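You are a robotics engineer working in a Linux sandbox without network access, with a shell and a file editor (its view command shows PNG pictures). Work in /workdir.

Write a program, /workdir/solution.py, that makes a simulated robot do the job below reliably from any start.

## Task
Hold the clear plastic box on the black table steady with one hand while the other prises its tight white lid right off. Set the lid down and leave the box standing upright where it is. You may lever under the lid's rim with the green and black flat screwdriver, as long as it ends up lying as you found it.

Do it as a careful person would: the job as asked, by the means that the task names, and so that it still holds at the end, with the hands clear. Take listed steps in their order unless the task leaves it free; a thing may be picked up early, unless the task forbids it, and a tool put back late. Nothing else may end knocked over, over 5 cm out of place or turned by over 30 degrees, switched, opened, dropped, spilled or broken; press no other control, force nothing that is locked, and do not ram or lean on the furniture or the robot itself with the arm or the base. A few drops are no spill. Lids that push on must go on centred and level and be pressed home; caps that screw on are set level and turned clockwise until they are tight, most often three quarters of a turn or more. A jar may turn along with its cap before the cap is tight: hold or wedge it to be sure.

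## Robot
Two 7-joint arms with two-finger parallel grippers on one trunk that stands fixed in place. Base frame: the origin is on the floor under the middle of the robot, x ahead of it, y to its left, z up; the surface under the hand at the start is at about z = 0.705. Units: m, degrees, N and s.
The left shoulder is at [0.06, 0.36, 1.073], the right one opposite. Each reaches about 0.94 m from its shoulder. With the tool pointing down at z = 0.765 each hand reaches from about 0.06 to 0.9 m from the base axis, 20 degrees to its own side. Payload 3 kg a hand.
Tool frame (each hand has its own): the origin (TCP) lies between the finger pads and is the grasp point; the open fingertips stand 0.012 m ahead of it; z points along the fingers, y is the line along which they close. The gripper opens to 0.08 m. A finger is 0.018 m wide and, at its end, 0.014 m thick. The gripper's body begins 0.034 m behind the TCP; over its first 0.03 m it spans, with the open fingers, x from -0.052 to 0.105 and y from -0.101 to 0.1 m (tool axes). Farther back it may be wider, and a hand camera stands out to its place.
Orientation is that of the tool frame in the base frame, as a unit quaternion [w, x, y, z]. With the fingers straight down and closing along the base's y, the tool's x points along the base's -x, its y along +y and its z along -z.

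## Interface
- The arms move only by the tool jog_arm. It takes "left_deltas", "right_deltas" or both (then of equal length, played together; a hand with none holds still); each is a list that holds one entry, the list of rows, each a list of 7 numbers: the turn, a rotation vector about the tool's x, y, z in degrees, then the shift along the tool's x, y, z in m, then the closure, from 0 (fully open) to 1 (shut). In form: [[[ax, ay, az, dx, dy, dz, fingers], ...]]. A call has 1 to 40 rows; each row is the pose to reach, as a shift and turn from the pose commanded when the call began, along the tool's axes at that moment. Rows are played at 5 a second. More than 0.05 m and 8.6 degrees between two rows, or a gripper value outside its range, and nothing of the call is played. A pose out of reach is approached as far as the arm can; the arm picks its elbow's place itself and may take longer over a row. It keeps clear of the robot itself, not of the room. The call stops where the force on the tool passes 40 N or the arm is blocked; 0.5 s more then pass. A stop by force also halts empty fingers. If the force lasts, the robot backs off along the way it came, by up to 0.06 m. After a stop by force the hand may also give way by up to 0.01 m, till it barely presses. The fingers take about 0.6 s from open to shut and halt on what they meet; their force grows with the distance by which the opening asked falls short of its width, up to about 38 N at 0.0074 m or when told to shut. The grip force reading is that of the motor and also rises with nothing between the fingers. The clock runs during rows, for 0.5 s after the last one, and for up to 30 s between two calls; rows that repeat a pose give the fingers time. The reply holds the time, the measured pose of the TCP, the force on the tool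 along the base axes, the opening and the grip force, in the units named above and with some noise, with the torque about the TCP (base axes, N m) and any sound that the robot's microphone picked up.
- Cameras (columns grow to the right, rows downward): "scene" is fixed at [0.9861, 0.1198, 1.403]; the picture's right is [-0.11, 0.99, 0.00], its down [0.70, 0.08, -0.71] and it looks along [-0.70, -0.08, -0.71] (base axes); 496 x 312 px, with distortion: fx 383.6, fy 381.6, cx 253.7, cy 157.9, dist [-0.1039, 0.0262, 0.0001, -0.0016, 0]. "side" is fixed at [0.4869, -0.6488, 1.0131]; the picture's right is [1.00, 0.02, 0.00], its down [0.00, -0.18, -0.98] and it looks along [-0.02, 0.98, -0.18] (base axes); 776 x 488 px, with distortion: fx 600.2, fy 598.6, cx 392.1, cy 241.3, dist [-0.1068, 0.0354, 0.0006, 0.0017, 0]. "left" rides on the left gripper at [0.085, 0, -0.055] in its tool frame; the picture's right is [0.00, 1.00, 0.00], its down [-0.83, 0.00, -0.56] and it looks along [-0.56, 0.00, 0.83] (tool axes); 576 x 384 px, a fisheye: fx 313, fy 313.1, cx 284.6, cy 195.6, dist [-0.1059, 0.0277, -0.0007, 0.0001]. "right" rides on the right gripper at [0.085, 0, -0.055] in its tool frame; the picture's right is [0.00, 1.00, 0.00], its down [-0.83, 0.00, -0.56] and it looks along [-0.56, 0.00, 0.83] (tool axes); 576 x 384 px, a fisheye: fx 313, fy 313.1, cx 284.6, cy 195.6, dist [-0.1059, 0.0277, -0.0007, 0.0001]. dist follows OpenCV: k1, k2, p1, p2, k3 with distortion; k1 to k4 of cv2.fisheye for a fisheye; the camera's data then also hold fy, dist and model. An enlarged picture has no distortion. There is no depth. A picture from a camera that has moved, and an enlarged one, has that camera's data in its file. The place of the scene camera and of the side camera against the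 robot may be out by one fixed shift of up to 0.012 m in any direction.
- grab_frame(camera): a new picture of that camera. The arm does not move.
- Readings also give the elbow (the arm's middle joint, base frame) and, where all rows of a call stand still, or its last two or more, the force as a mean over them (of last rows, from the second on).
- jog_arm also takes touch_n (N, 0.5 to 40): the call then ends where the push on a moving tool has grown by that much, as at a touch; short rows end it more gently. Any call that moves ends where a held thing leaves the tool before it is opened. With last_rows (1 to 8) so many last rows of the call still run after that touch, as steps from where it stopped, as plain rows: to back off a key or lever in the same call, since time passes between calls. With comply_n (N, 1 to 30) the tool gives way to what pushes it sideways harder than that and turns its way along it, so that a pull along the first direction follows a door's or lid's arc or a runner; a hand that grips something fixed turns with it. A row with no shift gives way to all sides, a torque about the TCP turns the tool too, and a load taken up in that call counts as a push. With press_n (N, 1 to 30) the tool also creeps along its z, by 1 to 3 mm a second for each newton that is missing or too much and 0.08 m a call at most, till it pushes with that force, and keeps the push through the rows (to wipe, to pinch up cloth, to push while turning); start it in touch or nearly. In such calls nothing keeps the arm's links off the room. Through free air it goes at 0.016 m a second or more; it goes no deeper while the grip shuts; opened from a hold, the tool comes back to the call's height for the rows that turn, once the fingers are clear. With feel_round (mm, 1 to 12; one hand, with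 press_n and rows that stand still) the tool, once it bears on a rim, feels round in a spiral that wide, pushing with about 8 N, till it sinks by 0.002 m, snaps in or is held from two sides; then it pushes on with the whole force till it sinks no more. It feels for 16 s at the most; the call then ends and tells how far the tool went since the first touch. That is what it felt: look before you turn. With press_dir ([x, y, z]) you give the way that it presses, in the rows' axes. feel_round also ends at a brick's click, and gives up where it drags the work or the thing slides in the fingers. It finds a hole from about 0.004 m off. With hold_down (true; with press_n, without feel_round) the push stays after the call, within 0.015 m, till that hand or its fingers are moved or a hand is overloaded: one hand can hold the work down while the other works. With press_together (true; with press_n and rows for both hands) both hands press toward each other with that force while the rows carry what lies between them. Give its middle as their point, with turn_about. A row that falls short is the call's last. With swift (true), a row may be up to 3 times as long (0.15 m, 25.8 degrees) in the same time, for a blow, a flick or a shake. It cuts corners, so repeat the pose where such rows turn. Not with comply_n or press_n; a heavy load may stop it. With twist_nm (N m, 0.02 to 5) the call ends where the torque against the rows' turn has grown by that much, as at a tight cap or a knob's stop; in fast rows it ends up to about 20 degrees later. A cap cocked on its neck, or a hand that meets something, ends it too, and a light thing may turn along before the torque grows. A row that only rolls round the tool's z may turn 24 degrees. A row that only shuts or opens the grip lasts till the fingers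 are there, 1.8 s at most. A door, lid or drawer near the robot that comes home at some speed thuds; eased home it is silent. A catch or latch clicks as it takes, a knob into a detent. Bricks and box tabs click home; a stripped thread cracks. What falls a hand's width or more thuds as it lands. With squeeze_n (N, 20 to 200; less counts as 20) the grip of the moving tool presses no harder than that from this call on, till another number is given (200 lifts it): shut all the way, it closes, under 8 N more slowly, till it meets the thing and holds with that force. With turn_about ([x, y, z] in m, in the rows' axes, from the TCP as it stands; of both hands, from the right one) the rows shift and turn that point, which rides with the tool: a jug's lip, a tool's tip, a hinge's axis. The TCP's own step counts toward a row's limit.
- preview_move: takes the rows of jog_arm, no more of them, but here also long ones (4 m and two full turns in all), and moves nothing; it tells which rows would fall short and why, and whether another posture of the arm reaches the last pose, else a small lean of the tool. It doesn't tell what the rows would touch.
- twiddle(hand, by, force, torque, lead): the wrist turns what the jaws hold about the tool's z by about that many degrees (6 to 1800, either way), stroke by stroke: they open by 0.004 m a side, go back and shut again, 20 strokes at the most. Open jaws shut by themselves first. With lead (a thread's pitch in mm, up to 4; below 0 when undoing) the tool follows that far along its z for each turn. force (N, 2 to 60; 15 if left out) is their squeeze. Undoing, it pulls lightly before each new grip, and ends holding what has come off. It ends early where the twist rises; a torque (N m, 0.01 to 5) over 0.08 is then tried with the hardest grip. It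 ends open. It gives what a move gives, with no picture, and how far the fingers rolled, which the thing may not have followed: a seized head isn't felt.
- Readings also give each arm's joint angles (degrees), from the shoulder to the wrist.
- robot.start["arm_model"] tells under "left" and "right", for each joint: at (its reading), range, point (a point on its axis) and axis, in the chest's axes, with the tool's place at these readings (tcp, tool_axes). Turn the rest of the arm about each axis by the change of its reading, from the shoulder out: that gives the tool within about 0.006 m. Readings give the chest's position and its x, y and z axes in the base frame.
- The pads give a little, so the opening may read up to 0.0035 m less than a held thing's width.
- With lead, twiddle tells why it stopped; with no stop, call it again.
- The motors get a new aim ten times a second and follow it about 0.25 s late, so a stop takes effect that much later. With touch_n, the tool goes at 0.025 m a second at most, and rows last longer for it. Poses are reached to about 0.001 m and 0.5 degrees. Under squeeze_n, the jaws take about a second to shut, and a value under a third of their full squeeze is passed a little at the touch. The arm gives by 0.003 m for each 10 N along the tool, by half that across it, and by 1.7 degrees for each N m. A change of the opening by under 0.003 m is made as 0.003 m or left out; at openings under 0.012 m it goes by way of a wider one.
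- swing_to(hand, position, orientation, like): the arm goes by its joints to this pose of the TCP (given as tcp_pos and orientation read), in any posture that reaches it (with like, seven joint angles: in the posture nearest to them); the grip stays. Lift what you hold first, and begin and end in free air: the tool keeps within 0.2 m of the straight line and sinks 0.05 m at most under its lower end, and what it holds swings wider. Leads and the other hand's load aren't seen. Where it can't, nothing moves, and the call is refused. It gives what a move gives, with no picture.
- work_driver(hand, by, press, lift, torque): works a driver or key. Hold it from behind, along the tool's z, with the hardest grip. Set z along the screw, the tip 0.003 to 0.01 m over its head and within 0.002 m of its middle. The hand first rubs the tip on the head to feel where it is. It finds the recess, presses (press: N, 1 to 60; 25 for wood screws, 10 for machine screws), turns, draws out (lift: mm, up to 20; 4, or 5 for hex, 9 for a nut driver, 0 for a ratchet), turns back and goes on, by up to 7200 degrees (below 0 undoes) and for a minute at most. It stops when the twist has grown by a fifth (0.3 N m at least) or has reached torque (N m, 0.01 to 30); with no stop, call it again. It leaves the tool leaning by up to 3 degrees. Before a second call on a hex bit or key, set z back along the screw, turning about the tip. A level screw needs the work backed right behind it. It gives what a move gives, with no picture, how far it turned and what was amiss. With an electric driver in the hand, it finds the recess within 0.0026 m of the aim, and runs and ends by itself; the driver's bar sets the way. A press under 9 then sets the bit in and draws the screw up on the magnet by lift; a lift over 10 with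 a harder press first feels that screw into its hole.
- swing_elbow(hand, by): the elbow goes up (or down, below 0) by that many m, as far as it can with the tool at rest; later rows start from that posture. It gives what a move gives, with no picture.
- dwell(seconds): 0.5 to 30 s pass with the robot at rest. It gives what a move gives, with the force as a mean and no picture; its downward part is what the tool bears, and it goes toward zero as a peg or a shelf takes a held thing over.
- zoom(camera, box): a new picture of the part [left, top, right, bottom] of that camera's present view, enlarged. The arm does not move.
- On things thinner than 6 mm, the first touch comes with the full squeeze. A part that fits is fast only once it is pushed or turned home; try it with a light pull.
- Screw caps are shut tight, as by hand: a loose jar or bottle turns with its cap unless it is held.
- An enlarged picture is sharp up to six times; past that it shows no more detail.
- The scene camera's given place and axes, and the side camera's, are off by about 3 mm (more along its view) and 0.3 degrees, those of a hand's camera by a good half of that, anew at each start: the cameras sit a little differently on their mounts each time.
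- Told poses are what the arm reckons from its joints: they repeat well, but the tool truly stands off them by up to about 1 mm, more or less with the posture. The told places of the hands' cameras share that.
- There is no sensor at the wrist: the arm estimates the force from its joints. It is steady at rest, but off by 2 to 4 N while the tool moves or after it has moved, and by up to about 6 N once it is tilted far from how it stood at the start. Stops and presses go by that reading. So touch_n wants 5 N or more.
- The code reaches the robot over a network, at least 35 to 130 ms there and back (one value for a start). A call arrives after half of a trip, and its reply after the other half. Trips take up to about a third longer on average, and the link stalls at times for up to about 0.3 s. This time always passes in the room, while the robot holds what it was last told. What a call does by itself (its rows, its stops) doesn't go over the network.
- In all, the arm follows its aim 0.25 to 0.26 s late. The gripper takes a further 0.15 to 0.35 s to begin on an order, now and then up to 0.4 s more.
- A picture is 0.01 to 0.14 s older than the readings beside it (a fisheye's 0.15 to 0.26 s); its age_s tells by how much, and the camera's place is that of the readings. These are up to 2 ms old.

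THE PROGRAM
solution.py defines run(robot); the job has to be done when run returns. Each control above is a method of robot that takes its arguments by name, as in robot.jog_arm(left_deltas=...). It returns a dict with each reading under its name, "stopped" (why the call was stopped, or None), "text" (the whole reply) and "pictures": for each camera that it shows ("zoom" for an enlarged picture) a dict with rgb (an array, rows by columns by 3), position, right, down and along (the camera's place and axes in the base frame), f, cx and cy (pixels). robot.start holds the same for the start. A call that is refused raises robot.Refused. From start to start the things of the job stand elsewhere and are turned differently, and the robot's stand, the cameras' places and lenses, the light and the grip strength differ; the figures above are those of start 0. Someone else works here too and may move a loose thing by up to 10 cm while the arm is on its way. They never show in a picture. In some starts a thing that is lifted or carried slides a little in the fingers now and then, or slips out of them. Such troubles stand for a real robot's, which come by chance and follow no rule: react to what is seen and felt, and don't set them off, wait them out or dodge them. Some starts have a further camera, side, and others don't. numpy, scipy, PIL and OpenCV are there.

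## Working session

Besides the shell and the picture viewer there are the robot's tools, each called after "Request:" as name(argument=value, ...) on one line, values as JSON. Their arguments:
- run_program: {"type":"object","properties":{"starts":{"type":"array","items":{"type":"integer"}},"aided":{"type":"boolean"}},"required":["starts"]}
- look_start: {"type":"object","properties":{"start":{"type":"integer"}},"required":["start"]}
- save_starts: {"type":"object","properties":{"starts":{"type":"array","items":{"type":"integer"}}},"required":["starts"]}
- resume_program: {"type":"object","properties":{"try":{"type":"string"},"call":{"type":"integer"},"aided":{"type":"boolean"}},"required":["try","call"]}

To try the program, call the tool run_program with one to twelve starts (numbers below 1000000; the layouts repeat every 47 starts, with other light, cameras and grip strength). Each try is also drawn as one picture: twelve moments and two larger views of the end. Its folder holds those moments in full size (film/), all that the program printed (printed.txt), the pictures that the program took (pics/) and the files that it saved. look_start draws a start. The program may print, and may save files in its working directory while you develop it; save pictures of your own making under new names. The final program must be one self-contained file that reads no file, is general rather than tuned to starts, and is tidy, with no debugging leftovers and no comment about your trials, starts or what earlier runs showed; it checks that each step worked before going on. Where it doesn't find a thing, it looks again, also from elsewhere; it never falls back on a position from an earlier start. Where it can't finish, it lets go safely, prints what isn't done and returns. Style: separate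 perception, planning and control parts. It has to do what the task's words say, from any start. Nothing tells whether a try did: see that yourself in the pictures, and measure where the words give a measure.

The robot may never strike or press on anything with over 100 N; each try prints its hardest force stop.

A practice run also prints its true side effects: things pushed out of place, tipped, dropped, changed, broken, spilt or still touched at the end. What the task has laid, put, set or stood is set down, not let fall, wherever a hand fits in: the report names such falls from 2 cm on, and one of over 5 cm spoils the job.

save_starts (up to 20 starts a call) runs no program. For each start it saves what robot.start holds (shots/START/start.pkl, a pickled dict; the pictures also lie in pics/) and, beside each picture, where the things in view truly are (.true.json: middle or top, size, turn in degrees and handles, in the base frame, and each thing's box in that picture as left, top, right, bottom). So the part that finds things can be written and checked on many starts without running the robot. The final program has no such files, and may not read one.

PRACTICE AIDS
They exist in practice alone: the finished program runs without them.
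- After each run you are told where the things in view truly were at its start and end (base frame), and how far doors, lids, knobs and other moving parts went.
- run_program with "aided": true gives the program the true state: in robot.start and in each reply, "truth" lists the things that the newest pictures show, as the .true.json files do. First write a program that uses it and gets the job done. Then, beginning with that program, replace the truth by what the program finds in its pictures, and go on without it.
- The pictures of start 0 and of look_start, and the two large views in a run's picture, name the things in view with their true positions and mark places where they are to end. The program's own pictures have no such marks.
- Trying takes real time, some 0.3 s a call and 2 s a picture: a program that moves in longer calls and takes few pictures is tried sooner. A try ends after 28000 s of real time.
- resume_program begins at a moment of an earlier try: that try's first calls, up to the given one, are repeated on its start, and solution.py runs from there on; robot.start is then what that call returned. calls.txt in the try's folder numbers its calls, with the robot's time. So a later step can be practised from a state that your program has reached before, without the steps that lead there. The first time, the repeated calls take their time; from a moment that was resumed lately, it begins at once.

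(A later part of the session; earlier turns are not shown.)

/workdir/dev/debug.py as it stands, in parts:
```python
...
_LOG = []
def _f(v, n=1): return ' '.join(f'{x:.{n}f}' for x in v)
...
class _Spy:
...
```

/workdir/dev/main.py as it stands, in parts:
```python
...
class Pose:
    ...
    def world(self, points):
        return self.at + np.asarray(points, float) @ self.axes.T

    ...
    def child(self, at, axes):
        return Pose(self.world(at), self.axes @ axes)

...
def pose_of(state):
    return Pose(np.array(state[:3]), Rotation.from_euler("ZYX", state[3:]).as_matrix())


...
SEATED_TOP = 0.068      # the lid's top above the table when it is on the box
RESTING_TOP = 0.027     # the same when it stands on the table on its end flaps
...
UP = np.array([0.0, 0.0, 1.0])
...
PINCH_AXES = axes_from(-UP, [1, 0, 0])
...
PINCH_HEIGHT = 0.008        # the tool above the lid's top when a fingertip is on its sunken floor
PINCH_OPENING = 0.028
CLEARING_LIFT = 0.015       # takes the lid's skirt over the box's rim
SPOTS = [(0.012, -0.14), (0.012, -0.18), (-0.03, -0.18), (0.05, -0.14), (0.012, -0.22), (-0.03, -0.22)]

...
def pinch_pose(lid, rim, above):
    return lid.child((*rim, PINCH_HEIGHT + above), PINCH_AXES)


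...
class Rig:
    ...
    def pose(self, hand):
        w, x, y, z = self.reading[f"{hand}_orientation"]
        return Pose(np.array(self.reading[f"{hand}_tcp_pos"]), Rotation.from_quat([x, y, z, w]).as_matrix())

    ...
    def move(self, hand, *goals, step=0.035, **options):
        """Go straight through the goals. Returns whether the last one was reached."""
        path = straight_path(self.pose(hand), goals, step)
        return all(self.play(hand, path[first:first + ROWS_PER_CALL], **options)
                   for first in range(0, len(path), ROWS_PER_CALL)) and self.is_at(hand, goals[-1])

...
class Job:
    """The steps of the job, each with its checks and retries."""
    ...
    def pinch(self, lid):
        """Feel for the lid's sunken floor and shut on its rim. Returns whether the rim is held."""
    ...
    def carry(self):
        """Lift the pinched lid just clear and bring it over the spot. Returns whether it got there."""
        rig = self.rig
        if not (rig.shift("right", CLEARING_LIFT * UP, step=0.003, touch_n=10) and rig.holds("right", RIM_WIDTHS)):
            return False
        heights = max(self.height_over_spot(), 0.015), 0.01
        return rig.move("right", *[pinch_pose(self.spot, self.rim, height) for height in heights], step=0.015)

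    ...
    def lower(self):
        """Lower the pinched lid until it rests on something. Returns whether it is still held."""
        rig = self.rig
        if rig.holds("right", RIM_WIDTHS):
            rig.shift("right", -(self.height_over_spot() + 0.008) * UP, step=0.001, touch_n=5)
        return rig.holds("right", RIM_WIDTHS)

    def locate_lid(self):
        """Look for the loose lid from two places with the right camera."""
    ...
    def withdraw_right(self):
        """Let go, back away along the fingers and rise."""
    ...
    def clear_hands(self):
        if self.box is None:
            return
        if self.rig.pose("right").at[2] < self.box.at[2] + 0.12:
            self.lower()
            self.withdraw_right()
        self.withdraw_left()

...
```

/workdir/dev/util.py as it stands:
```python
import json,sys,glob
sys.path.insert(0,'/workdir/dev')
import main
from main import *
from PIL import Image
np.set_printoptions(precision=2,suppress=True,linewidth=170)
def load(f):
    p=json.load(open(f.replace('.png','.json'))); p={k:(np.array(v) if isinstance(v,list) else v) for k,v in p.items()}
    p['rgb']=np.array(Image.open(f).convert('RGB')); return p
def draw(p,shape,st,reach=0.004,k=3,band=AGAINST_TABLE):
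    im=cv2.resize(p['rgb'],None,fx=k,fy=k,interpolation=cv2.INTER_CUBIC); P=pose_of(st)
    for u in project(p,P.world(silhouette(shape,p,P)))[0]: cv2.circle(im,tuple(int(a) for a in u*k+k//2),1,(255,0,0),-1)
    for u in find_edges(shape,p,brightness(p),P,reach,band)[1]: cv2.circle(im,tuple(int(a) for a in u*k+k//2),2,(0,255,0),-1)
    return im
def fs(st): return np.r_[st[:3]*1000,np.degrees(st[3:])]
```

View /workdir/m.png

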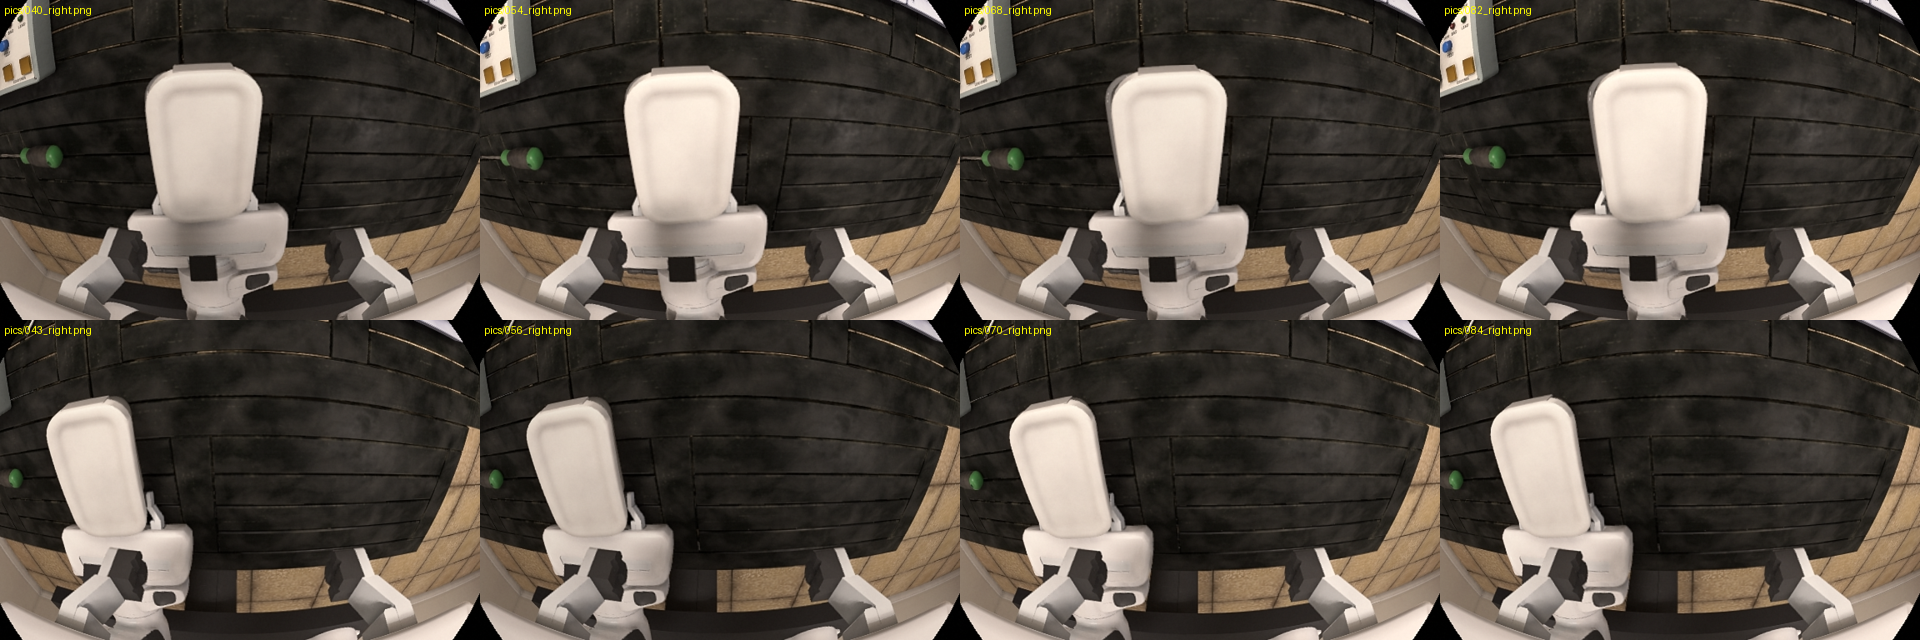

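```bash
cd /workdir && cat dev/debug.py && echo ---- && cat dev/inject3.py && echo ---- && cat dev/t_loose.py | head -60 && cat runs/021_start1007/pics/040_right.json
```

```text
# ---- development logging only
import sys as _sys, time as _time
_LOG = []
def _f(v, n=1): return ' '.join(f'{x:.{n}f}' for x in v)
def _who():
    fr, names = _sys._getframe(2), []
    while fr:
        if fr.f_code.co_name in Job.__dict__ and fr.f_code.co_name not in ('run', '__init__'): names.append(fr.f_code.co_name)
        fr = fr.f_back
    return names[0] if names else '?'
class _Spy:
    def __init__(s, r): s._r = r; s.start = r.start; s.Refused = r.Refused; s.n = 0; s.events = []
    def __getattr__(s, name):
        def call(**kw):
            who = _who()
            try: o = getattr(s._r, name)(**kw)
            except s._r.Refused as e:
                _LOG.append(f'   {who} {name} REFUSED {e}'); s.events.append(f'{who}:REFUSED'); raise
            s.n += 1
            tr = ' '.join(f"{t['name'][:4]}{[round(x*1000) for x in t['centre']]}y{t['yaw']:.0f}t{t['tilt']}" for t in o.get('truth', []) if t['name'] in ('lid', 'lidded parts box'))
            line = f'{s.n:3d} {who[:10]:10s} {name[:4]} '
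            if 'left_tcp_pos' in o:
                line += ' | '.join(f"{_f(np.array(o[h+'_tcp_pos'])*1000)} F {_f(o[h+'_ft_force'],0)} w{o[h+'_gripper_width']*1000:.1f}" for h in ('left', 'right'))
                line += f" {o.get('heard') or ''} {(o['stopped'] or '')[:90]}"
                if o.get('heard'): s.events.append(f"{who}:{o['heard']}")
                if o['stopped'] and 'as much as was asked' not in o['stopped']: s.events.append(f"{who}:STOP {o['stopped'][14:70]}")
                if name == 'swing_to': line += ' J ' + _f(o[kw['hand'] + '_joint angles'], 0)
            _LOG.append(line + ' ' + tr)
            return o
        return call
def _wrap(name):
    fn = Job.__dict__[name]
    def g(self, *a, **k):
        r = fn(self, *a, **k)
        txt = _f(np.r_[r[:3]*1000, np.degrees(r[3:])]) if isinstance(r, np.ndarray) else (_f(r.at*1000) + ' z ' + _f(r.axes[:, 2], 2) if isinstance(r, Pose) else str(r))
        _LOG.append(f'      -> {name} {txt}')
        self.rig.robot.events.append(name + ('' if r is True or not (r is None or r is False) else '=' + str(r)))
        return r
    setattr(Job, name, g)
for _n in ('overlook', 'grip_box', 'prise', 'pinch', 'carry', 'lower', 'locate_lid'): _wrap(_n)
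_fit = fit_outline
def fit_outline(shape, pictures, state, free, **kw):
    st, q = _fit(shape, pictures, state, free, **kw)
    if _sys._getframe(1).f_code.co_name in Job.__dict__ or (q > 0.6 and free is not FLAT):
        _LOG.append(f'      fit {_f(np.r_[st[:3]*1000, np.degrees(st[3:])])} q{q:.2f}')
    return st, q
_cam = camera_offset
def camera_offset(p, t):
    r = _cam(p, t); _LOG.append(f'      cam {None if r is None else _f(r*1000)}'); return r
_clut = clutter
def clutter(p, pl):
    r = _clut(p, pl); _LOG.append(f'      clutter {_f(r,3)}'); return r
_run = run
def run(robot):
    spy = _Spy(robot)
    try: _run(spy)
    finally:
        open('log.txt', 'w').write('\n'.join(_LOG) + '\n'); print(', '.join(spy.events))
----

# ---- development only: faults in the program's own steps
_TAB = {(0.641, -0.279, 0.968): 'survey', (0.528, -0.151, 1.034): 'miss', (0.595, -0.284, 1.012): 'abort', (0.581, -0.329, 1.017): 'skip'}
_run2 = run
def run(robot):
    global rank_lids
    mode = _TAB[min(_TAB, key=lambda k: np.linalg.norm(np.array(k) - robot.start['right_tcp_pos']))]
    print('mode', mode); n = [0]
    if mode == 'survey':
        rl = rank_lids
        def rank_lids(p):
            n[0] += 1; r = rl(p); print('rank', n[0], [np.round(s[:2], 3).tolist() for s in r])
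            return r if n[0] > 3 else []
    if mode == 'miss':
        pr = Job.prise
        def g(self):
            global HOOK_UNDER
            n[0] += 1; HOOK_UNDER = (-0.038, -0.052 if n[0] == 1 else -0.043, -0.024)
            return pr(self)
        Job.prise = g
    if mode == 'abort':
        sh = Rig.shift
        def g(self, hand, shift, **o):
            if hand == 'right' and abs(shift[2] - PRISE_STEP) < 1e-6:
                n[0] += 1
                if n[0] == 3: raise Failure('injected')
            return sh(self, hand, shift, **o)
        Rig.shift = g
    if mode == 'skip':
        Job.loosen_lid = lambda self: None
    _run2(robot)
----
exec(open('/workdir/dev/util.py').read())
import re
from multiprocessing import Pool
cases=[]
for d in ['014_start14']+[f'015_start{k}' for k in (19,20,21,23,24,25,26)]:
    L=[l for l in open(f'/workdir/runs/{d}/log.txt') if 'locate_lid grab' in l]
    fsx=sorted(glob.glob(f'/workdir/runs/{d}/pics/*_right.png'))[1:]
    for i in range(0,min(len(fsx),6),2):
        m=re.search(r' lid\[(\S+), (\S+), (\S+)\]y(\S+)t(\d+)',L[i+1]); x,y,z,yaw,t=map(float,m.groups())
        st=np.r_[x/1e3,y/1e3,z/1e3,np.radians((yaw+90)%180-90),0,np.radians(t)]; st[:3]+=pose_of(st).axes[:,2]*0.009
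        cases.append((d,fsx[i],fsx[i+1],st))
def f(c):
    d,a,b,tr=c; ps=[load(a),load(b)]; out=f'{d} {fs(tr).round()}'
    for band in [(0,0.3),(0.35,0.7),(0.2,0.7)]:
        fits=[fit_outline(LID,ps,state+[0,0,0,0,0,roll],ANY_POSE,reach=0.02,band=band) for top,rolls in ((SEATED_TOP,[0.0]),(RESTING_TOP,[0.0]),(0.05,[-0.5,0.5])) for state in lid_candidates(ps[0],0.705+top,count=2) for roll in rolls]
        st,q=max(fits,key=lambda f:f[1]); T=pose_of(tr)
        e=T.local(pose_of(st).world([0.01,0.043,0]))-[0.01,0.043,0]
        out+=f' | q{q:.2f} {(e*1000).round()} r{np.degrees(st[5]-tr[5]):.0f}'
    return out
with Pool(4) as P:
    for r in P.map(f,cases): print(r)
{"position": [0.7646, 0.0272, 0.9786], "right": [-0.0028, -1.0, 0.0008], "down": [-0.8272, 0.0027, 0.5618], "along": [-0.5618, 0.0009, -0.8272], "f": 313.0, "cx": 284.6, "cy": 195.6, "fy": 313.1, "dist": [-0.1059, 0.0277, -0.0007, 0.0001], "model": "fisheye", "age_s": 0.218}
```

```bash
cd /workdir && cp dev/main.py dev/main_v2.py && cat dev/main.py dev/debug.py > solution.py && python -m py_compile solution.py && echo ok
```

```text
ok
```

Request:
run_program(starts=[1007], aided=true)

```text
start 1007: the program ran to its end; ended at 62 s after 37 calls; force stops 0; side effects: none; picture: runs/022_start1007/film.png
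truly, at the start (base frame, m): lidded parts box middle [0.63, 0.068, 0.735], turned 180.0 degrees; lid middle [0.63, 0.068, 0.764], turned 180.0 degrees; long clear terminal cover middle [0.867, -0.256, 0.75], turned 90.0 degrees; plug-in relay middle [0.885, -0.133, 0.767], turned 90.0 degrees; blue wire length middle [0.902, -0.171, 0.767], turned to -0.0 degrees (shut 0.0, open 110.0); board wire middle [0.883, -0.081, 0.77], turned 90.0 degrees; board wire middle [0.906, -0.21, 0.766], turned 90.0 degrees; plug-in relay middle [0.885, -0.321, 0.767], turned 90.0 degrees; right brass pad middle [0.751, 0.284, 0.749], slid to 0.0 (shut 0.0, open 0.0); yellow wire length middle [0.901, -0.113, 0.771], turned to -0.0 degrees (shut 0.0, open 110.0); black wire length middle [0.905, -0.166, 0.761], turned to -0.0 degrees (shut 0.0, open 110.0); fourth rear relay base middle [0.885, -0.19, 0.738], slid to -0.0 (shut 0.0, open 0.0); flat screwdriver middle [0.6, 0.4, 0.72], turned 90.0 degrees; short clear terminal cover middle [0.871, -0.078, 0.75], turned 90.0 degrees; fifth rear relay base middle [0.885, -0.16, 0.738], slid to -0.0 (shut 0.0, open 0.0); sixth rear relay base middle [0.885, -0.133, 0.739], slid to 0.0 (shut 0.0, open 0.0)
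truly, at the end (base frame, m): lidded parts box middle [0.631, 0.069, 0.735], turned 180.0 degrees; lid middle [0.643, -0.072, 0.723], turned -180.0 degrees; seventh rear base first low rear screw middle [0.853, -0.114, 0.733], turned to 0.0 degrees (shut 0.0, open 1440.0); seventh rear base second low rear screw middle [0.853, -0.107, 0.733], turned to 0.0 degrees (shut 0.0, open 1440.0); sixth rear base second low rear screw middle [0.853, -0.129, 0.733], turned to 0.0 degrees (shut 0.0, open 1440.0); seventh rear base third low rear screw middle [0.853, -0.1, 0.733], turned to 0.0 degrees (shut 0.0, open 1440.0); sixth rear base first low rear screw middle [0.853, -0.137, 0.733], turned to 0.0 degrees (shut 0.0, open 1440.0); board wire middle [0.883, -0.081, 0.77], turned 90.0 degrees; seventh rear base first high rear screw middle [0.864, -0.117, 0.743], turned to 0.0 degrees (shut 0.0, open 1440.0); seventh rear base second high rear screw middle [0.864, -0.11, 0.743], turned to 0.0 degrees (shut 0.0, open 1440.0); seventh rear base third high rear screw middle [0.864, -0.103, 0.743], turned to 0.0 degrees (shut 0.0, open 1440.0); sixth rear base second high rear screw middle [0.864, -0.129, 0.743], turned to 0.0 degrees (shut 0.0, open 1440.0); seventh rear base fourth high rear screw middle [0.864, -0.096, 0.743], turned to 0.0 degrees (shut 0.0, open 1440.0); fifth rear base third low rear screw middle [0.853, -0.153, 0.733], turned to 0.0 degrees (shut 0.0, open 1440.0); sixth rear base first high rear screw middle [0.864, -0.137, 0.743], turned to 0.0 degrees (shut 0.0, open 1440.0); fifth rear base second low rear screw middle [0.853, -0.16, 0.733], turned to 0.0 degrees (shut 0.0, open 1440.0)
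truly, parts that move: blue wire length turns from 0 (shut) to 110 (open) degrees: -0 at the start, -0 to -0 on the way, -0 at the end; right brass pad slides from 0 (shut) to 0 (open) mm: 0 at the start, 0 to 0 on the way, 0 at the end; yellow wire length turns from 0 (shut) to 110 (open) degrees: -0 at the start, -0 to -0 on the way, 0 at the end; black wire length turns from 0 (shut) to 110 (open) degrees: -0 at the start, -0 to -0 on the way, -0 at the end; fourth rear relay base slides from 0 (shut) to 0 (open) mm: -0 at the start, -0 to -0 on the way, -0 at the end; fifth rear relay base slides from 0 (shut) to 0 (open) mm: -0 at the start, -0 to -0 on the way, -0 at the end; sixth rear relay base slides from 0 (shut) to 0 (open) mm: 0 at the start, 0 to 0 on the way, 0 at the end; left brass pad slides from 0 (shut) to 0 (open) mm: 0 at the start, 0 to 0 on the way, 0 at the end
Done: the lid lies on the table and the box stands open in its place.
overlook, grip_box, prise:pop, prise, pinch, carry, lower
```

```bash
cd /workdir && cat > dev/resume_loose.py <<'EOF'

# ---- development only: go on from a moment just before the second picture of locate_lid
def run(robot):
    spy = _Spy(robot)
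    try:
        robot.start.setdefault("pictures", {})
        job = Job(spy); rig = job.rig
        rig.opening["left"] = 0.0
        tool = rig.pose("right")
        axes = tool.axes @ PINCH_AXES.T
        yaw = np.arctan2(axes[1, 0], axes[0, 0])
        axes = Rotation.from_euler("Z", yaw).as_matrix()
        job.box = Pose(tool.at - axes @ np.array([0.05, -0.16, 0.15]), axes)
        job.spot = job.box.child((*SPOTS[0], RESTING_TOP - SEATED_TOP), np.eye(3))
        _LOG.append('box ' + _f(job.box.at * 1000))
        for _ in range(5):
            lid = job.locate_lid()
            carried = job.pinch(lid) and job.carry()
            held = job.lower()
            job.withdraw_right()
            if carried and held:
                break
        job.clear_hands()
    finally:
        open('log.txt', 'w').write('\n'.join(_LOG) + '\n'); print(', '.join(spy.events))
EOF
cat dev/main.py dev/debug.py dev/resume_loose.py > solution.py && python -m py_compile solution.py && echo ok
```

```text
ok
```

Request:
resume_program(try="021_start1007", call=33, aided=true)

```text
start 1007: the program ran to its end; ended at 106 s after 28 calls; force stops 0; side effects: none; picture: runs/023_start1007/film.png
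truly, at the start (base frame, m): lidded parts box middle [0.63, 0.068, 0.735], turned 180.0 degrees; lid middle [0.63, 0.068, 0.764], turned 180.0 degrees; long clear terminal cover middle [0.867, -0.256, 0.75], turned 90.0 degrees; plug-in relay middle [0.885, -0.133, 0.767], turned 90.0 degrees; blue wire length middle [0.902, -0.171, 0.767], turned to -0.0 degrees (shut 0.0, open 110.0); board wire middle [0.883, -0.081, 0.77], turned 90.0 degrees; board wire middle [0.906, -0.21, 0.766], turned 90.0 degrees; plug-in relay middle [0.885, -0.321, 0.767], turned 90.0 degrees; right brass pad middle [0.751, 0.284, 0.749], slid to 0.0 (shut 0.0, open 0.0); yellow wire length middle [0.901, -0.113, 0.771], turned to -0.0 degrees (shut 0.0, open 110.0); black wire length middle [0.905, -0.166, 0.761], turned to -0.0 degrees (shut 0.0, open 110.0); fourth rear relay base middle [0.885, -0.19, 0.738], slid to -0.0 (shut 0.0, open 0.0); flat screwdriver middle [0.6, 0.4, 0.72], turned 90.0 degrees; short clear terminal cover middle [0.871, -0.078, 0.75], turned 90.0 degrees; fifth rear relay base middle [0.885, -0.16, 0.738], slid to -0.0 (shut 0.0, open 0.0); sixth rear relay base middle [0.885, -0.133, 0.739], slid to 0.0 (shut 0.0, open 0.0)
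truly, at the end (base frame, m): lidded parts box middle [0.631, 0.069, 0.735], turned 179.0 degrees; lid middle [0.639, -0.071, 0.723], turned 180.0 degrees; eighth rear base third low rear screw middle [0.853, -0.042, 0.733], turned to 0.0 degrees (shut 0.0, open 1440.0); eighth rear base second low rear screw middle [0.853, -0.049, 0.733], turned to 0.0 degrees (shut 0.0, open 1440.0); eighth rear base first low rear screw middle [0.853, -0.056, 0.733], turned to 0.0 degrees (shut 0.0, open 1440.0); eighth rear base fourth high rear screw middle [0.864, -0.038, 0.743], turned to 0.0 degrees (shut 0.0, open 1440.0); eighth rear base third high rear screw middle [0.864, -0.045, 0.743], turned to 0.0 degrees (shut 0.0, open 1440.0); eighth rear base second high rear screw middle [0.864, -0.052, 0.743], turned to 0.0 degrees (shut 0.0, open 1440.0); eighth rear base first high rear screw middle [0.864, -0.059, 0.743], turned to 0.0 degrees (shut 0.0, open 1440.0); board wire middle [0.883, -0.081, 0.77], turned 90.0 degrees; short clear terminal cover middle [0.871, -0.078, 0.75], turned 90.0 degrees; seventh rear base third low rear screw middle [0.853, -0.1, 0.733], turned to 0.0 degrees (shut 0.0, open 1440.0); seventh rear base second low rear screw middle [0.853, -0.107, 0.733], turned to 0.0 degrees (shut 0.0, open 1440.0); seventh rear base first low rear screw middle [0.853, -0.114, 0.733], turned to 0.0 degrees (shut 0.0, open 1440.0); sixth rear base second low rear screw middle [0.853, -0.129, 0.733], turned to 0.0 degrees (shut 0.0, open 1440.0); eighth rear relay base middle [0.885, -0.049, 0.738], slid to -0.0 (shut 0.0, open 0.0)
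truly, parts that move: blue wire length turns from 0 (shut) to 110 (open) degrees: -0 at the start, -0 to -0 on the way, 0 at the end; right brass pad slides from 0 (shut) to 0 (open) mm: 0 at the start, 0 to 0 on the way, 0 at the end; yellow wire length turns from 0 (shut) to 110 (open) degrees: -0 at the start, -0 to -0 on the way, 0 at the end; black wire length turns from 0 (shut) to 110 (open) degrees: -0 at the start, -0 to -0 on the way, -0 at the end; fourth rear relay base slides from 0 (shut) to 0 (open) mm: -0 at the start, -0 to -0 on the way, -0 at the end; fifth rear relay base slides from 0 (shut) to 0 (open) mm: -0 at the start, -0 to -0 on the way, -0 at the end; sixth rear relay base slides from 0 (shut) to 0 (open) mm: 0 at the start, 0 to 0 on the way, 0 at the end; left brass pad slides from 0 (shut) to 0 (open) mm: 0 at the start, 0 to 0 on the way, 0 at the end
locate_lid, pinch=False, lower=False, locate_lid, pinch, carry, lower
```

```bash
cd /workdir && cut -c1-260 runs/023_start1007/log.txt; echo; grep -E "pinch|carry|lower" runs/022_start1007/log.txt | cut -c1-220
```

```text
box 628.1 68.5 774.6
  1 locate_lid jog_ 566.8 69.0 735.9 F -3 -0 -2 w77.2 | 678.9 27.9 923.4 F -1 -1 -0 w79.7   lidd[630, 68, 736]y179t2 lid[630, 59, 774]y176t13
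  2 locate_lid grab  lidd[630, 69, 736]y179t2 lid[630, 60, 774]y176t13
      cam -1.5 0.4 1.4
  3 locate_lid jog_ 566.8 68.8 735.9 F -3 0 -2 w77.2 | 676.8 -91.1 925.1 F -2 1 0 w79.7   lidd[630, 68, 737]y179t2 lid[630, 59, 774]y176t13
  4 locate_lid grab  lidd[630, 68, 737]y179t2 lid[630, 59, 774]y176t13
      fit 631.3 56.9 784.0 -4.2 -3.5 11.4 q0.64
      fit 631.3 56.9 783.9 -4.2 -3.5 11.4 q0.64
      fit 631.3 56.9 783.9 -4.2 -3.5 11.4 q0.64
      fit 631.3 56.9 783.9 -4.2 -3.5 11.4 q0.64
      fit 631.3 56.9 783.9 -4.2 -3.5 11.4 q0.64
      -> locate_lid 631.3 56.9 784.0 z -0.07 -0.19 0.98
  5 pinch      jog_ 566.6 68.9 735.9 F -4 -0 -2 w77.2 | 639.9 86.8 849.3 F 0 1 -1 w28.1   lidd[630, 68, 737]y179t2 lid[629, 59, 774]y176t13
  6 pinch      jog_ 566.7 68.8 735.9 F -4 -0 -2 w77.2 | 642.3 93.3 817.2 F 1 0 1 w28.1   lidd[630, 68, 737]y179t2 lid[629, 59, 774]y176t13
  7 pinch      jog_ 566.7 68.9 735.7 F -4 0 -2 w77.2 | 644.1 97.9 798.6 F 0 -0 1 w27.8  stopped in row 29 (right hand): the force on the tool changed by as much as was asked; the lidd[630, 68, 736]y179t2 lid[630, 60, 775]y176t3
  8 pinch      jog_ 566.7 68.9 735.8 F -4 0 -2 w77.2 | 643.6 96.9 798.4 F 0 0 0 w0.0   lidd[630, 68, 736]y179t2 lid[631, 63, 775]y177t3
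      -> pinch False
      -> lower False
  9 withdraw_r jog_ 566.7 68.9 735.7 F -4 0 -2 w77.2 | 643.6 96.9 798.5 F 0 0 0 w28.1   lidd[630, 68, 736]y179t2 lid[630, 61, 771]y177t11
 10 withdraw_r jog_ 566.7 69.0 735.7 F -3 0 -1 w77.2 | 640.8 90.2 914.2 F -0 -0 0 w28.1   lidd[630, 68, 736]y179t2 lid[630, 61, 771]y177t11
 11 withdraw_r jog_ 566.8 69.0 735.7 F -3 0 -2 w77.2 | 641.1 91.3 914.3 F -0 -0 1 w79.9   lidd[630, 68, 736]y179t2 lid[630, 61, 771]y177t11
 12 locate_lid jog_ 566.9 68.8 735.7 F -3 -0 -2 w77.2 | 677.8 27.1 924.5 F -2 -0 0 w79.9   lidd[630, 68, 736]y179t2 lid[630, 61, 771]y177t11
 13 locate_lid grab  lidd[630, 68, 736]y179t2 lid[630, 61, 771]y177t11
 14 locate_lid jog_ 566.8 69.0 735.7 F -4 0 -1 w77.2 | 678.4 -91.4 924.7 F -1 -0 0 w79.9   lidd[630, 68, 736]y179t2 lid[630, 61, 771]y177t11
 15 locate_lid grab  lidd[630, 68, 736]y179t2 lid[630, 61, 771]y177t11
      fit 631.5 57.3 781.7 -3.5 -1.7 10.5 q0.70
      fit 631.5 57.3 781.7 -3.5 -1.7 10.5 q0.70
      fit 631.5 57.3 781.7 -3.5 -1.7 10.5 q0.70
      fit 631.5 57.3 781.7 -3.5 -1.7 10.5 q0.70
      fit 631.5 57.3 781.7 -3.5 -1.7 10.5 q0.70
      -> locate_lid 631.5 57.3 781.7 z -0.04 -0.18 0.98
 16 pinch      jog_ 566.9 68.9 735.7 F -4 -0 -1 w77.2 | 642.0 88.1 847.1 F -2 -1 0 w27.8   lidd[630, 68, 736]y179t2 lid[630, 61, 771]y177t11
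 17 pinch      jog_ 566.9 69.0 735.7 F -3 -0 -2 w77.2 | 642.4 95.6 812.3 F -1 -1 2 w27.8   lidd[630, 68, 736]y179t2 lid[630, 61, 771]y177t11
 18 pinch      jog_ 567.0 69.1 735.4 F -3 -1 -2 w77.2 | 643.5 98.2 796.5 F -1 -1 2 w27.8  stopped in row 28 (right hand): the force on the tool changed by as much as was asked; the lidd[631, 68, 736]y179t1 lid[630, 61, 771]y177t11
 19 pinch      jog_ 566.8 69.3 735.4 F -4 -1 -2 w77.2 | 643.6 98.2 796.7 F -1 -2 1 w10.8   lidd[630, 68, 736]y179t1 lid[630, 60, 771]y177t11
      -> pinch True
 20 carry      jog_ 566.8 69.4 735.5 F -3 -1 -2 w77.2 | 643.2 98.0 811.0 F -0 -1 -2 w10.8   lidd[631, 69, 736]y179t1 lid[630, 60, 785]y177t11
 21 carry      jog_ 566.8 69.4 735.5 F -3 -1 -2 w77.2 | 650.2 -28.0 752.1 F -0 0 -1 w10.8   lidd[631, 69, 736]y179t1 lid[639, -70, 731]y180t2
      -> carry True
 22 lower      jog_ 566.8 69.4 735.5 F -3 -1 -2 w77.2 | 650.6 -28.1 743.0 F 0 -0 1 w10.8  stopped in row 12 (right hand): the force on the tool changed by as much as was asked; the lidd[631, 69, 736]y179t1 lid[639, -71, 724]y180t1
      -> lower True
 23 withdraw_r jog_ 566.8 69.4 735.5 F -3 -1 -2 w77.2 | 650.6 -28.1 743.0 F 0 -0 1 w27.8   lidd[631, 69, 736]y179t1 lid[639, -71, 723]y180t0
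 24 withdraw_r jog_ 566.8 69.4 735.5 F -3 -1 -2 w77.2 | 649.8 -29.1 914.8 F -0 -1 -1 w27.8   lidd[631, 69, 736]y179t1 lid[639, -71, 723]y180t0
 25 withdraw_r jog_ 566.9 69.4 735.5 F -3 -1 -1 w77.2 | 649.8 -28.9 915.0 F -0 -1 -1 w79.9   lidd[631, 69, 736]y179t1 lid[639, -71, 723]y180t0
 26 withdraw_l jog_ 566.9 69.4 735.5 F -3 -1 -1 w79.9 | 649.8 -28.9 915.0 F -0 -1 -1 w79.9   lidd[631, 69, 735]y179t0 lid[639, -71, 723]y180t0
 27 withdraw_l jog_ 513.1 69.0 735.4 F -3 -1 -1 w79.9 | 649.9 -28.9 914.9 F -0 -1 -1 w79.9   lidd[631, 69, 735]y179t0 lid[639, -71, 723]y180t0
 28 withdraw_l jog_ 487.7 70.2 862.2 F -3 -0 -3 w79.9 | 649.8 -29.0 915.0 F -0 -1 -0 w79.9   lidd[631, 69, 735]y179t0 lid[639, -71, 723]y180t0

 23 pinch      jog_ 567.3 69.0 735.7 F -4 -0 -3 w77.5 | 640.2 25.0 832.4 F -1 -0 1 w27.8   lidd[631, 69, 735]y180t0 lid[631, 69, 766]y179t0
 24 pinch      jog_ 567.4 68.8 735.7 F -4 -0 -3 w77.5 | 639.1 24.3 797.5 F -1 -0 1 w27.8   lidd[631, 69, 735]y180t0 lid[631, 69, 766]y179t0
 25 pinch      jog_ 567.3 68.8 735.7 F -3 -0 -3 w77.5 | 640.3 24.7 783.2 F -1 0 2 w27.8  stopped in row 23 (right hand): the force on the tool changed by as much as was asked; the lidd[631, 69, 735]y180t0 lid[631, 69, 76
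 26 pinch      jog_ 567.4 68.6 735.7 F -3 -1 -3 w77.5 | 640.3 24.8 783.3 F -1 0 2 w10.8   lidd[631, 68, 735]y180t0 lid[631, 68, 766]y180t0
      -> pinch True
 27 carry      jog_ 567.4 68.9 735.7 F -3 -0 -3 w77.5 | 639.8 24.7 797.9 F -0 -0 -2 w10.8   lidd[631, 69, 735]y180t0 lid[631, 68, 780]y180t0
 28 carry      jog_ 567.3 68.8 735.7 F -3 -1 -3 w77.5 | 651.9 -115.2 752.3 F -1 1 0 w10.8   lidd[631, 69, 735]y180t0 lid[643, -72, 734]y-180t0
      -> carry True
 29 lower      jog_ 567.4 68.9 735.7 F -3 -1 -3 w77.5 | 652.4 -115.0 740.8 F -0 0 0 w10.8  stopped in row 14 (right hand): the force on the tool changed by as much as was asked; the lidd[631, 69, 735]y180t0 lid[643, -72,
      -> lower True
```

```bash
cd /workdir && cat dev/inject.py && echo ------- && cat dev/inject2.py && ls runs | tr '\n' ' ' && grep -n "pinch_pose\|choose_rim\|self.rim" dev/main.py
```

```text
# ---- development only: let go of the lid part way through the first carry
_TAB = {(0.61, -0.27, 0.98): 0.0, (0.53, -0.17, 0.99): 0.02, (0.56, -0.27, 0.95): 0.035, (0.55, -0.2, 1.04): 0.048, (0.5, -0.28, 1.01): 0.06, (0.49, -0.2, 1.01): 0.072, (0.5, -0.21, 0.98): 0.085}
_carry = Job.carry
def _carry_once(self):
    rig = self.rig
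    key = min(_TAB, key=lambda k: np.linalg.norm(np.array(k) - rig.robot.start['right_tcp_pos']))
    if getattr(self, '_did', False): return _carry(self)
    self._did = True
    print('release at', _TAB[key])
    rig.shift("right", CLEARING_LIFT * UP, step=0.003, touch_n=10)
    rig.shift("right", np.array([0, -_TAB[key], 0]), step=0.015)
    rig.set_jaws("right", PINCH_OPENING)
    rig.shift("right", np.array([0, -0.0, 0.015]), step=0.015)
    rig.set_jaws("right", 0.0)
    return False
Job.carry = _carry_once
-------

# ---- development only: a wrong belief about the box, once
_TAB = {(0.507, -0.205, 0.982): ('overlook', 0.1, 0), (0.662, -0.195, 1.046): ('overlook', -0.03, 0.1), (0.601, -0.182, 1.019): ('grip_box', 0.08, 0), (0.514, -0.092, 0.954): ('grip_box', -0.1, 0), (0.625, -0.259, 0.959): ('grip_box', 0.035, -0.04), (0.522, -0.224, 1.025): ('grip_box', 0, 0.07)}
def _inj(name):
    fn = getattr(Job, name)
    def g(self, state):
        key = min(_TAB, key=lambda k: np.linalg.norm(np.array(k) - self.rig.robot.start['right_tcp_pos']))
        if _TAB[key][0] == name and not getattr(self, '_did', False):
            self._did = True
            print('wrong belief', _TAB[key])
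            state = state + np.r_[_TAB[key][1:], 0, 0, 0, 0]
            if name == 'grip_box': self.rig.move('left', holder_pose(pose_of(state), OVERLOOK))
        return fn(self, state)
    setattr(Job, name, g)
_inj('overlook'); _inj('grip_box')
003_start0 003_start5 004_start0 005_start0 006_start0 007_start0 008_start0 009_start0 010_start0 011_start13 011_start22 011_start30 011_start4 011_start7 011_start9 012_start13 013_start1 013_start13 013_start2 014_start10 014_start11 014_start12 014_start14 014_start15 014_start16 014_start17 014_start18 014_start3 014_start5 014_start6 014_start8 015_start19 015_start20 015_start21 015_start23 015_start24 015_start25 015_start26 016_start20 016_start21 016_start23 016_start24 016_start25 016_start26 017_start27 017_start28 017_start29 017_start31 017_start32 017_start33 017_start34 017_start35 018_start10 018_start11 018_start3 018_start5 018_start6 018_start8 019_start12 019_start15 019_start16 019_start18 020_start36 020_start37 020_start38 020_start39 020_start40 020_start41 020_start42 020_start43 020_start44 021_start1007 021_start2113 021_start3229 021_start4331 021_start5443 021_start6551 022_start1007 023_start1007 367:def choose_rim(lid, box):
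373:def pinch_pose(lid, rim, above):
485:        self.rim = RIGHT_RIM
592:        rig.opening["right"], self.rim = PINCH_OPENING, choose_rim(lid, self.box)
593:        if not (rig.move("right", pinch_pose(lid, self.rim, 0.05))
594:                and rig.move("right", pinch_pose(lid, self.rim, 0.016), step=0.005, touch_n=8)):
596:        rig.move("right", pinch_pose(lid, self.rim, -0.009), step=0.0008, touch_n=5)
606:        return rig.move("right", *[pinch_pose(self.spot, self.rim, height) for height in heights], step=0.015)
633:        if not rig.travel("right", pinch_pose(self.box, RIGHT_RIM, 0.09)):
```

```bash
cd /workdir && python - <<'EOF'
s = open('dev/main.py').read()
old = '''def pinch_pose(lid, rim, above):
    return lid.child((*rim, PINCH_HEIGHT + above), PINCH_AXES)
'''
new = '''def pinch_pose(lid, rim, above):
    """At a high rim the hand leans less than the lid does, since a perched lid rocks level at a touch."""
    yaw, pitch, roll = Rotation.from_matrix(lid.axes).as_euler("ZYX")
    if roll * rim[1] > 0:
        roll -= np.clip(roll, -ROCKING, ROCKING)
    return pose_of(np.r_[lid.world((*rim, 0)), yaw, pitch, roll]).child((PINCH_HEIGHT + above) * UP, PINCH_AXES)
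'''
assert old in s
s = s.replace(old, new)
old = '''PINCH_OPENING = 0.028
'''
new = '''PINCH_OPENING = 0.028
ROCKING = np.radians(15)    # how far a lid perched on the box may rock
'''
assert old in s
s = s.replace(old, new)
old = 'rig.move("right", pinch_pose(lid, self.rim, -0.009), step=0.0008, touch_n=5)'
new = 'rig.move("right", pinch_pose(lid, self.rim, -0.014), step=0.0008, touch_n=5)'
assert old in s
s = s.replace(old, new)
open('dev/main.py', 'w').write(s)
EOF
diff dev/main_v2.py dev/main.py; cat dev/main.py dev/debug.py dev/resume_loose.py > solution.py && python -m py_compile solution.py && echo ok
```

```text
349a350
> ROCKING = np.radians(15)    # how far a lid perched on the box may rock
374c375,379
<     return lid.child((*rim, PINCH_HEIGHT + above), PINCH_AXES)
---
>     """At a high rim the hand leans less than the lid does, since a perched lid rocks level at a touch."""
>     yaw, pitch, roll = Rotation.from_matrix(lid.axes).as_euler("ZYX")
>     if roll * rim[1] > 0:
>         roll -= np.clip(roll, -ROCKING, ROCKING)
>     return pose_of(np.r_[lid.world((*rim, 0)), yaw, pitch, roll]).child((PINCH_HEIGHT + above) * UP, PINCH_AXES)
596c601
<         rig.move("right", pinch_pose(lid, self.rim, -0.009), step=0.0008, touch_n=5)
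---
>         rig.move("right", pinch_pose(lid, self.rim, -0.014), step=0.0008, touch_n=5)
ok
```

Request:
resume_program(try="021_start1007", call=33, aided=true)

```text
start 1007: the program ran to its end; ended at 88 s after 17 calls; force stops 0; side effects: none; picture: runs/024_start1007/film.png
truly, at the start (base frame, m): lidded parts box middle [0.63, 0.068, 0.735], turned 180.0 degrees; lid middle [0.63, 0.068, 0.764], turned 180.0 degrees; long clear terminal cover middle [0.867, -0.256, 0.75], turned 90.0 degrees; plug-in relay middle [0.885, -0.133, 0.767], turned 90.0 degrees; blue wire length middle [0.902, -0.171, 0.767], turned to -0.0 degrees (shut 0.0, open 110.0); board wire middle [0.883, -0.081, 0.77], turned 90.0 degrees; board wire middle [0.906, -0.21, 0.766], turned 90.0 degrees; plug-in relay middle [0.885, -0.321, 0.767], turned 90.0 degrees; right brass pad middle [0.751, 0.284, 0.749], slid to 0.0 (shut 0.0, open 0.0); yellow wire length middle [0.901, -0.113, 0.771], turned to -0.0 degrees (shut 0.0, open 110.0); black wire length middle [0.905, -0.166, 0.761], turned to -0.0 degrees (shut 0.0, open 110.0); fourth rear relay base middle [0.885, -0.19, 0.738], slid to -0.0 (shut 0.0, open 0.0); flat screwdriver middle [0.6, 0.4, 0.72], turned 90.0 degrees; short clear terminal cover middle [0.871, -0.078, 0.75], turned 90.0 degrees; fifth rear relay base middle [0.885, -0.16, 0.738], slid to -0.0 (shut 0.0, open 0.0); sixth rear relay base middle [0.885, -0.133, 0.739], slid to 0.0 (shut 0.0, open 0.0)
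truly, at the end (base frame, m): lidded parts box middle [0.63, 0.068, 0.735], turned 179.0 degrees; lid middle [0.639, -0.071, 0.723], turned -180.0 degrees; eighth rear base third low rear screw middle [0.853, -0.042, 0.733], turned to 0.0 degrees (shut 0.0, open 1440.0); eighth rear base second low rear screw middle [0.853, -0.049, 0.733], turned to 0.0 degrees (shut 0.0, open 1440.0); eighth rear base first low rear screw middle [0.853, -0.056, 0.733], turned to 0.0 degrees (shut 0.0, open 1440.0); eighth rear base fourth high rear screw middle [0.864, -0.038, 0.743], turned to 0.0 degrees (shut 0.0, open 1440.0); eighth rear base third high rear screw middle [0.864, -0.045, 0.743], turned to 0.0 degrees (shut 0.0, open 1440.0); eighth rear base second high rear screw middle [0.864, -0.052, 0.743], turned to 0.0 degrees (shut 0.0, open 1440.0); eighth rear base first high rear screw middle [0.864, -0.059, 0.743], turned to 0.0 degrees (shut 0.0, open 1440.0); board wire middle [0.883, -0.081, 0.77], turned 90.0 degrees; short clear terminal cover middle [0.871, -0.078, 0.75], turned 90.0 degrees; seventh rear base third low rear screw middle [0.853, -0.1, 0.733], turned to 0.0 degrees (shut 0.0, open 1440.0); seventh rear base fourth high rear screw middle [0.864, -0.096, 0.743], turned to 0.0 degrees (shut 0.0, open 1440.0); seventh rear base second low rear screw middle [0.853, -0.107, 0.733], turned to 0.0 degrees (shut 0.0, open 1440.0); seventh rear base third high rear screw middle [0.864, -0.103, 0.743], turned to 0.0 degrees (shut 0.0, open 1440.0); seventh rear base first low rear screw middle [0.853, -0.114, 0.733], turned to 0.0 degrees (shut 0.0, open 1440.0)
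truly, parts that move: blue wire length turns from 0 (shut) to 110 (open) degrees: -0 at the start, -0 to -0 on the way, -0 at the end; right brass pad slides from 0 (shut) to 0 (open) mm: 0 at the start, 0 to 0 on the way, 0 at the end; yellow wire length turns from 0 (shut) to 110 (open) degrees: -0 at the start, -0 to -0 on the way, 0 at the end; black wire length turns from 0 (shut) to 110 (open) degrees: -0 at the start, -0 to -0 on the way, -0 at the end; fourth rear relay base slides from 0 (shut) to 0 (open) mm: -0 at the start, -0 to -0 on the way, -0 at the end; fifth rear relay base slides from 0 (shut) to 0 (open) mm: -0 at the start, -0 to -0 on the way, -0 at the end; sixth rear relay base slides from 0 (shut) to 0 (open) mm: 0 at the start, 0 to 0 on the way, 0 at the end; eighth rear base first low rear screw turns from 0 (shut) to 1440 (open) degrees: 0 at the start, 0 to 0 on the way, 0 at the end
locate_lid, pinch, carry, lower
```

Request:
resume_program(try="021_start1007", call=44, aided=true)

```text
start 1007: the program ran to its end; ended at 110 s after 17 calls; force stops 0; side effects: none; picture: runs/025_start1007/film.png
truly, at the start (base frame, m): lidded parts box middle [0.63, 0.068, 0.735], turned 180.0 degrees; lid middle [0.63, 0.068, 0.764], turned 180.0 degrees; long clear terminal cover middle [0.867, -0.256, 0.75], turned 90.0 degrees; plug-in relay middle [0.885, -0.133, 0.767], turned 90.0 degrees; blue wire length middle [0.902, -0.171, 0.767], turned to -0.0 degrees (shut 0.0, open 110.0); board wire middle [0.883, -0.081, 0.77], turned 90.0 degrees; board wire middle [0.906, -0.21, 0.766], turned 90.0 degrees; plug-in relay middle [0.885, -0.321, 0.767], turned 90.0 degrees; right brass pad middle [0.751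, 0.284, 0.749], slid to 0.0 (shut 0.0, open 0.0); yellow wire length middle [0.901, -0.113, 0.771], turned to -0.0 degrees (shut 0.0, open 110.0); black wire length middle [0.905, -0.166, 0.761], turned to -0.0 degrees (shut 0.0, open 110.0); fourth rear relay base middle [0.885, -0.19, 0.738], slid to -0.0 (shut 0.0, open 0.0); flat screwdriver middle [0.6, 0.4, 0.72], turned 90.0 degrees; short clear terminal cover middle [0.871, -0.078, 0.75], turned 90.0 degrees; fifth rear relay base middle [0.885, -0.16, 0.738], slid to -0.0 (shut 0.0, open 0.0); sixth rear relay base middle [0.885, -0.133, 0.739], slid to 0.0 (shut 0.0, open 0.0)
truly, at the end (base frame, m): lidded parts box middle [0.631, 0.069, 0.735], turned 179.0 degrees; lid middle [0.64, -0.072, 0.723], turned 179.0 degrees; eighth rear base third low rear screw middle [0.853, -0.042, 0.733], turned to 0.0 degrees (shut 0.0, open 1440.0); eighth rear base second low rear screw middle [0.853, -0.049, 0.733], turned to 0.0 degrees (shut 0.0, open 1440.0); eighth rear base first low rear screw middle [0.853, -0.056, 0.733], turned to 0.0 degrees (shut 0.0, open 1440.0); eighth rear base fourth high rear screw middle [0.864, -0.038, 0.743], turned to 0.0 degrees (shut 0.0, open 1440.0); eighth rear base third high rear screw middle [0.864, -0.045, 0.743], turned to 0.0 degrees (shut 0.0, open 1440.0); eighth rear base second high rear screw middle [0.864, -0.052, 0.743], turned to 0.0 degrees (shut 0.0, open 1440.0); eighth rear base first high rear screw middle [0.864, -0.059, 0.743], turned to 0.0 degrees (shut 0.0, open 1440.0); board wire middle [0.883, -0.081, 0.77], turned 90.0 degrees; short clear terminal cover middle [0.871, -0.078, 0.75], turned 90.0 degrees; seventh rear base third low rear screw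 middle [0.853, -0.1, 0.733], turned to 0.0 degrees (shut 0.0, open 1440.0); seventh rear base fourth high rear screw middle [0.864, -0.096, 0.743], turned to 0.0 degrees (shut 0.0, open 1440.0); seventh rear base second low rear screw middle [0.853, -0.107, 0.733], turned to 0.0 degrees (shut 0.0, open 1440.0); seventh rear base third high rear screw middle [0.864, -0.103, 0.743], turned to 0.0 degrees (shut 0.0, open 1440.0); seventh rear base first low rear screw middle [0.853, -0.114, 0.733], turned to 0.0 degrees (shut 0.0, open 1440.0)
truly, parts that move: blue wire length turns from 0 (shut) to 110 (open) degrees: -0 at the start, -0 to -0 on the way, -0 at the end; right brass pad slides from 0 (shut) to 0 (open) mm: 0 at the start, 0 to 0 on the way, 0 at the end; yellow wire length turns from 0 (shut) to 110 (open) degrees: -0 at the start, -0 to -0 on the way, 0 at the end; black wire length turns from 0 (shut) to 110 (open) degrees: -0 at the start, -0 to -0 on the way, -0 at the end; fourth rear relay base slides from 0 (shut) to 0 (open) mm: -0 at the start, -0 to -0 on the way, -0 at the end; fifth rear relay base slides from 0 (shut) to 0 (open) mm: -0 at the start, -0 to -0 on the way, -0 at the end; sixth rear relay base slides from 0 (shut) to 0 (open) mm: 0 at the start, 0 to 0 on the way, 0 at the end; eighth rear base first low rear screw turns from 0 (shut) to 1440 (open) degrees: 0 at the start, 0 to 0 on the way, 0 at the end
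locate_lid, pinch, carry, lower
```

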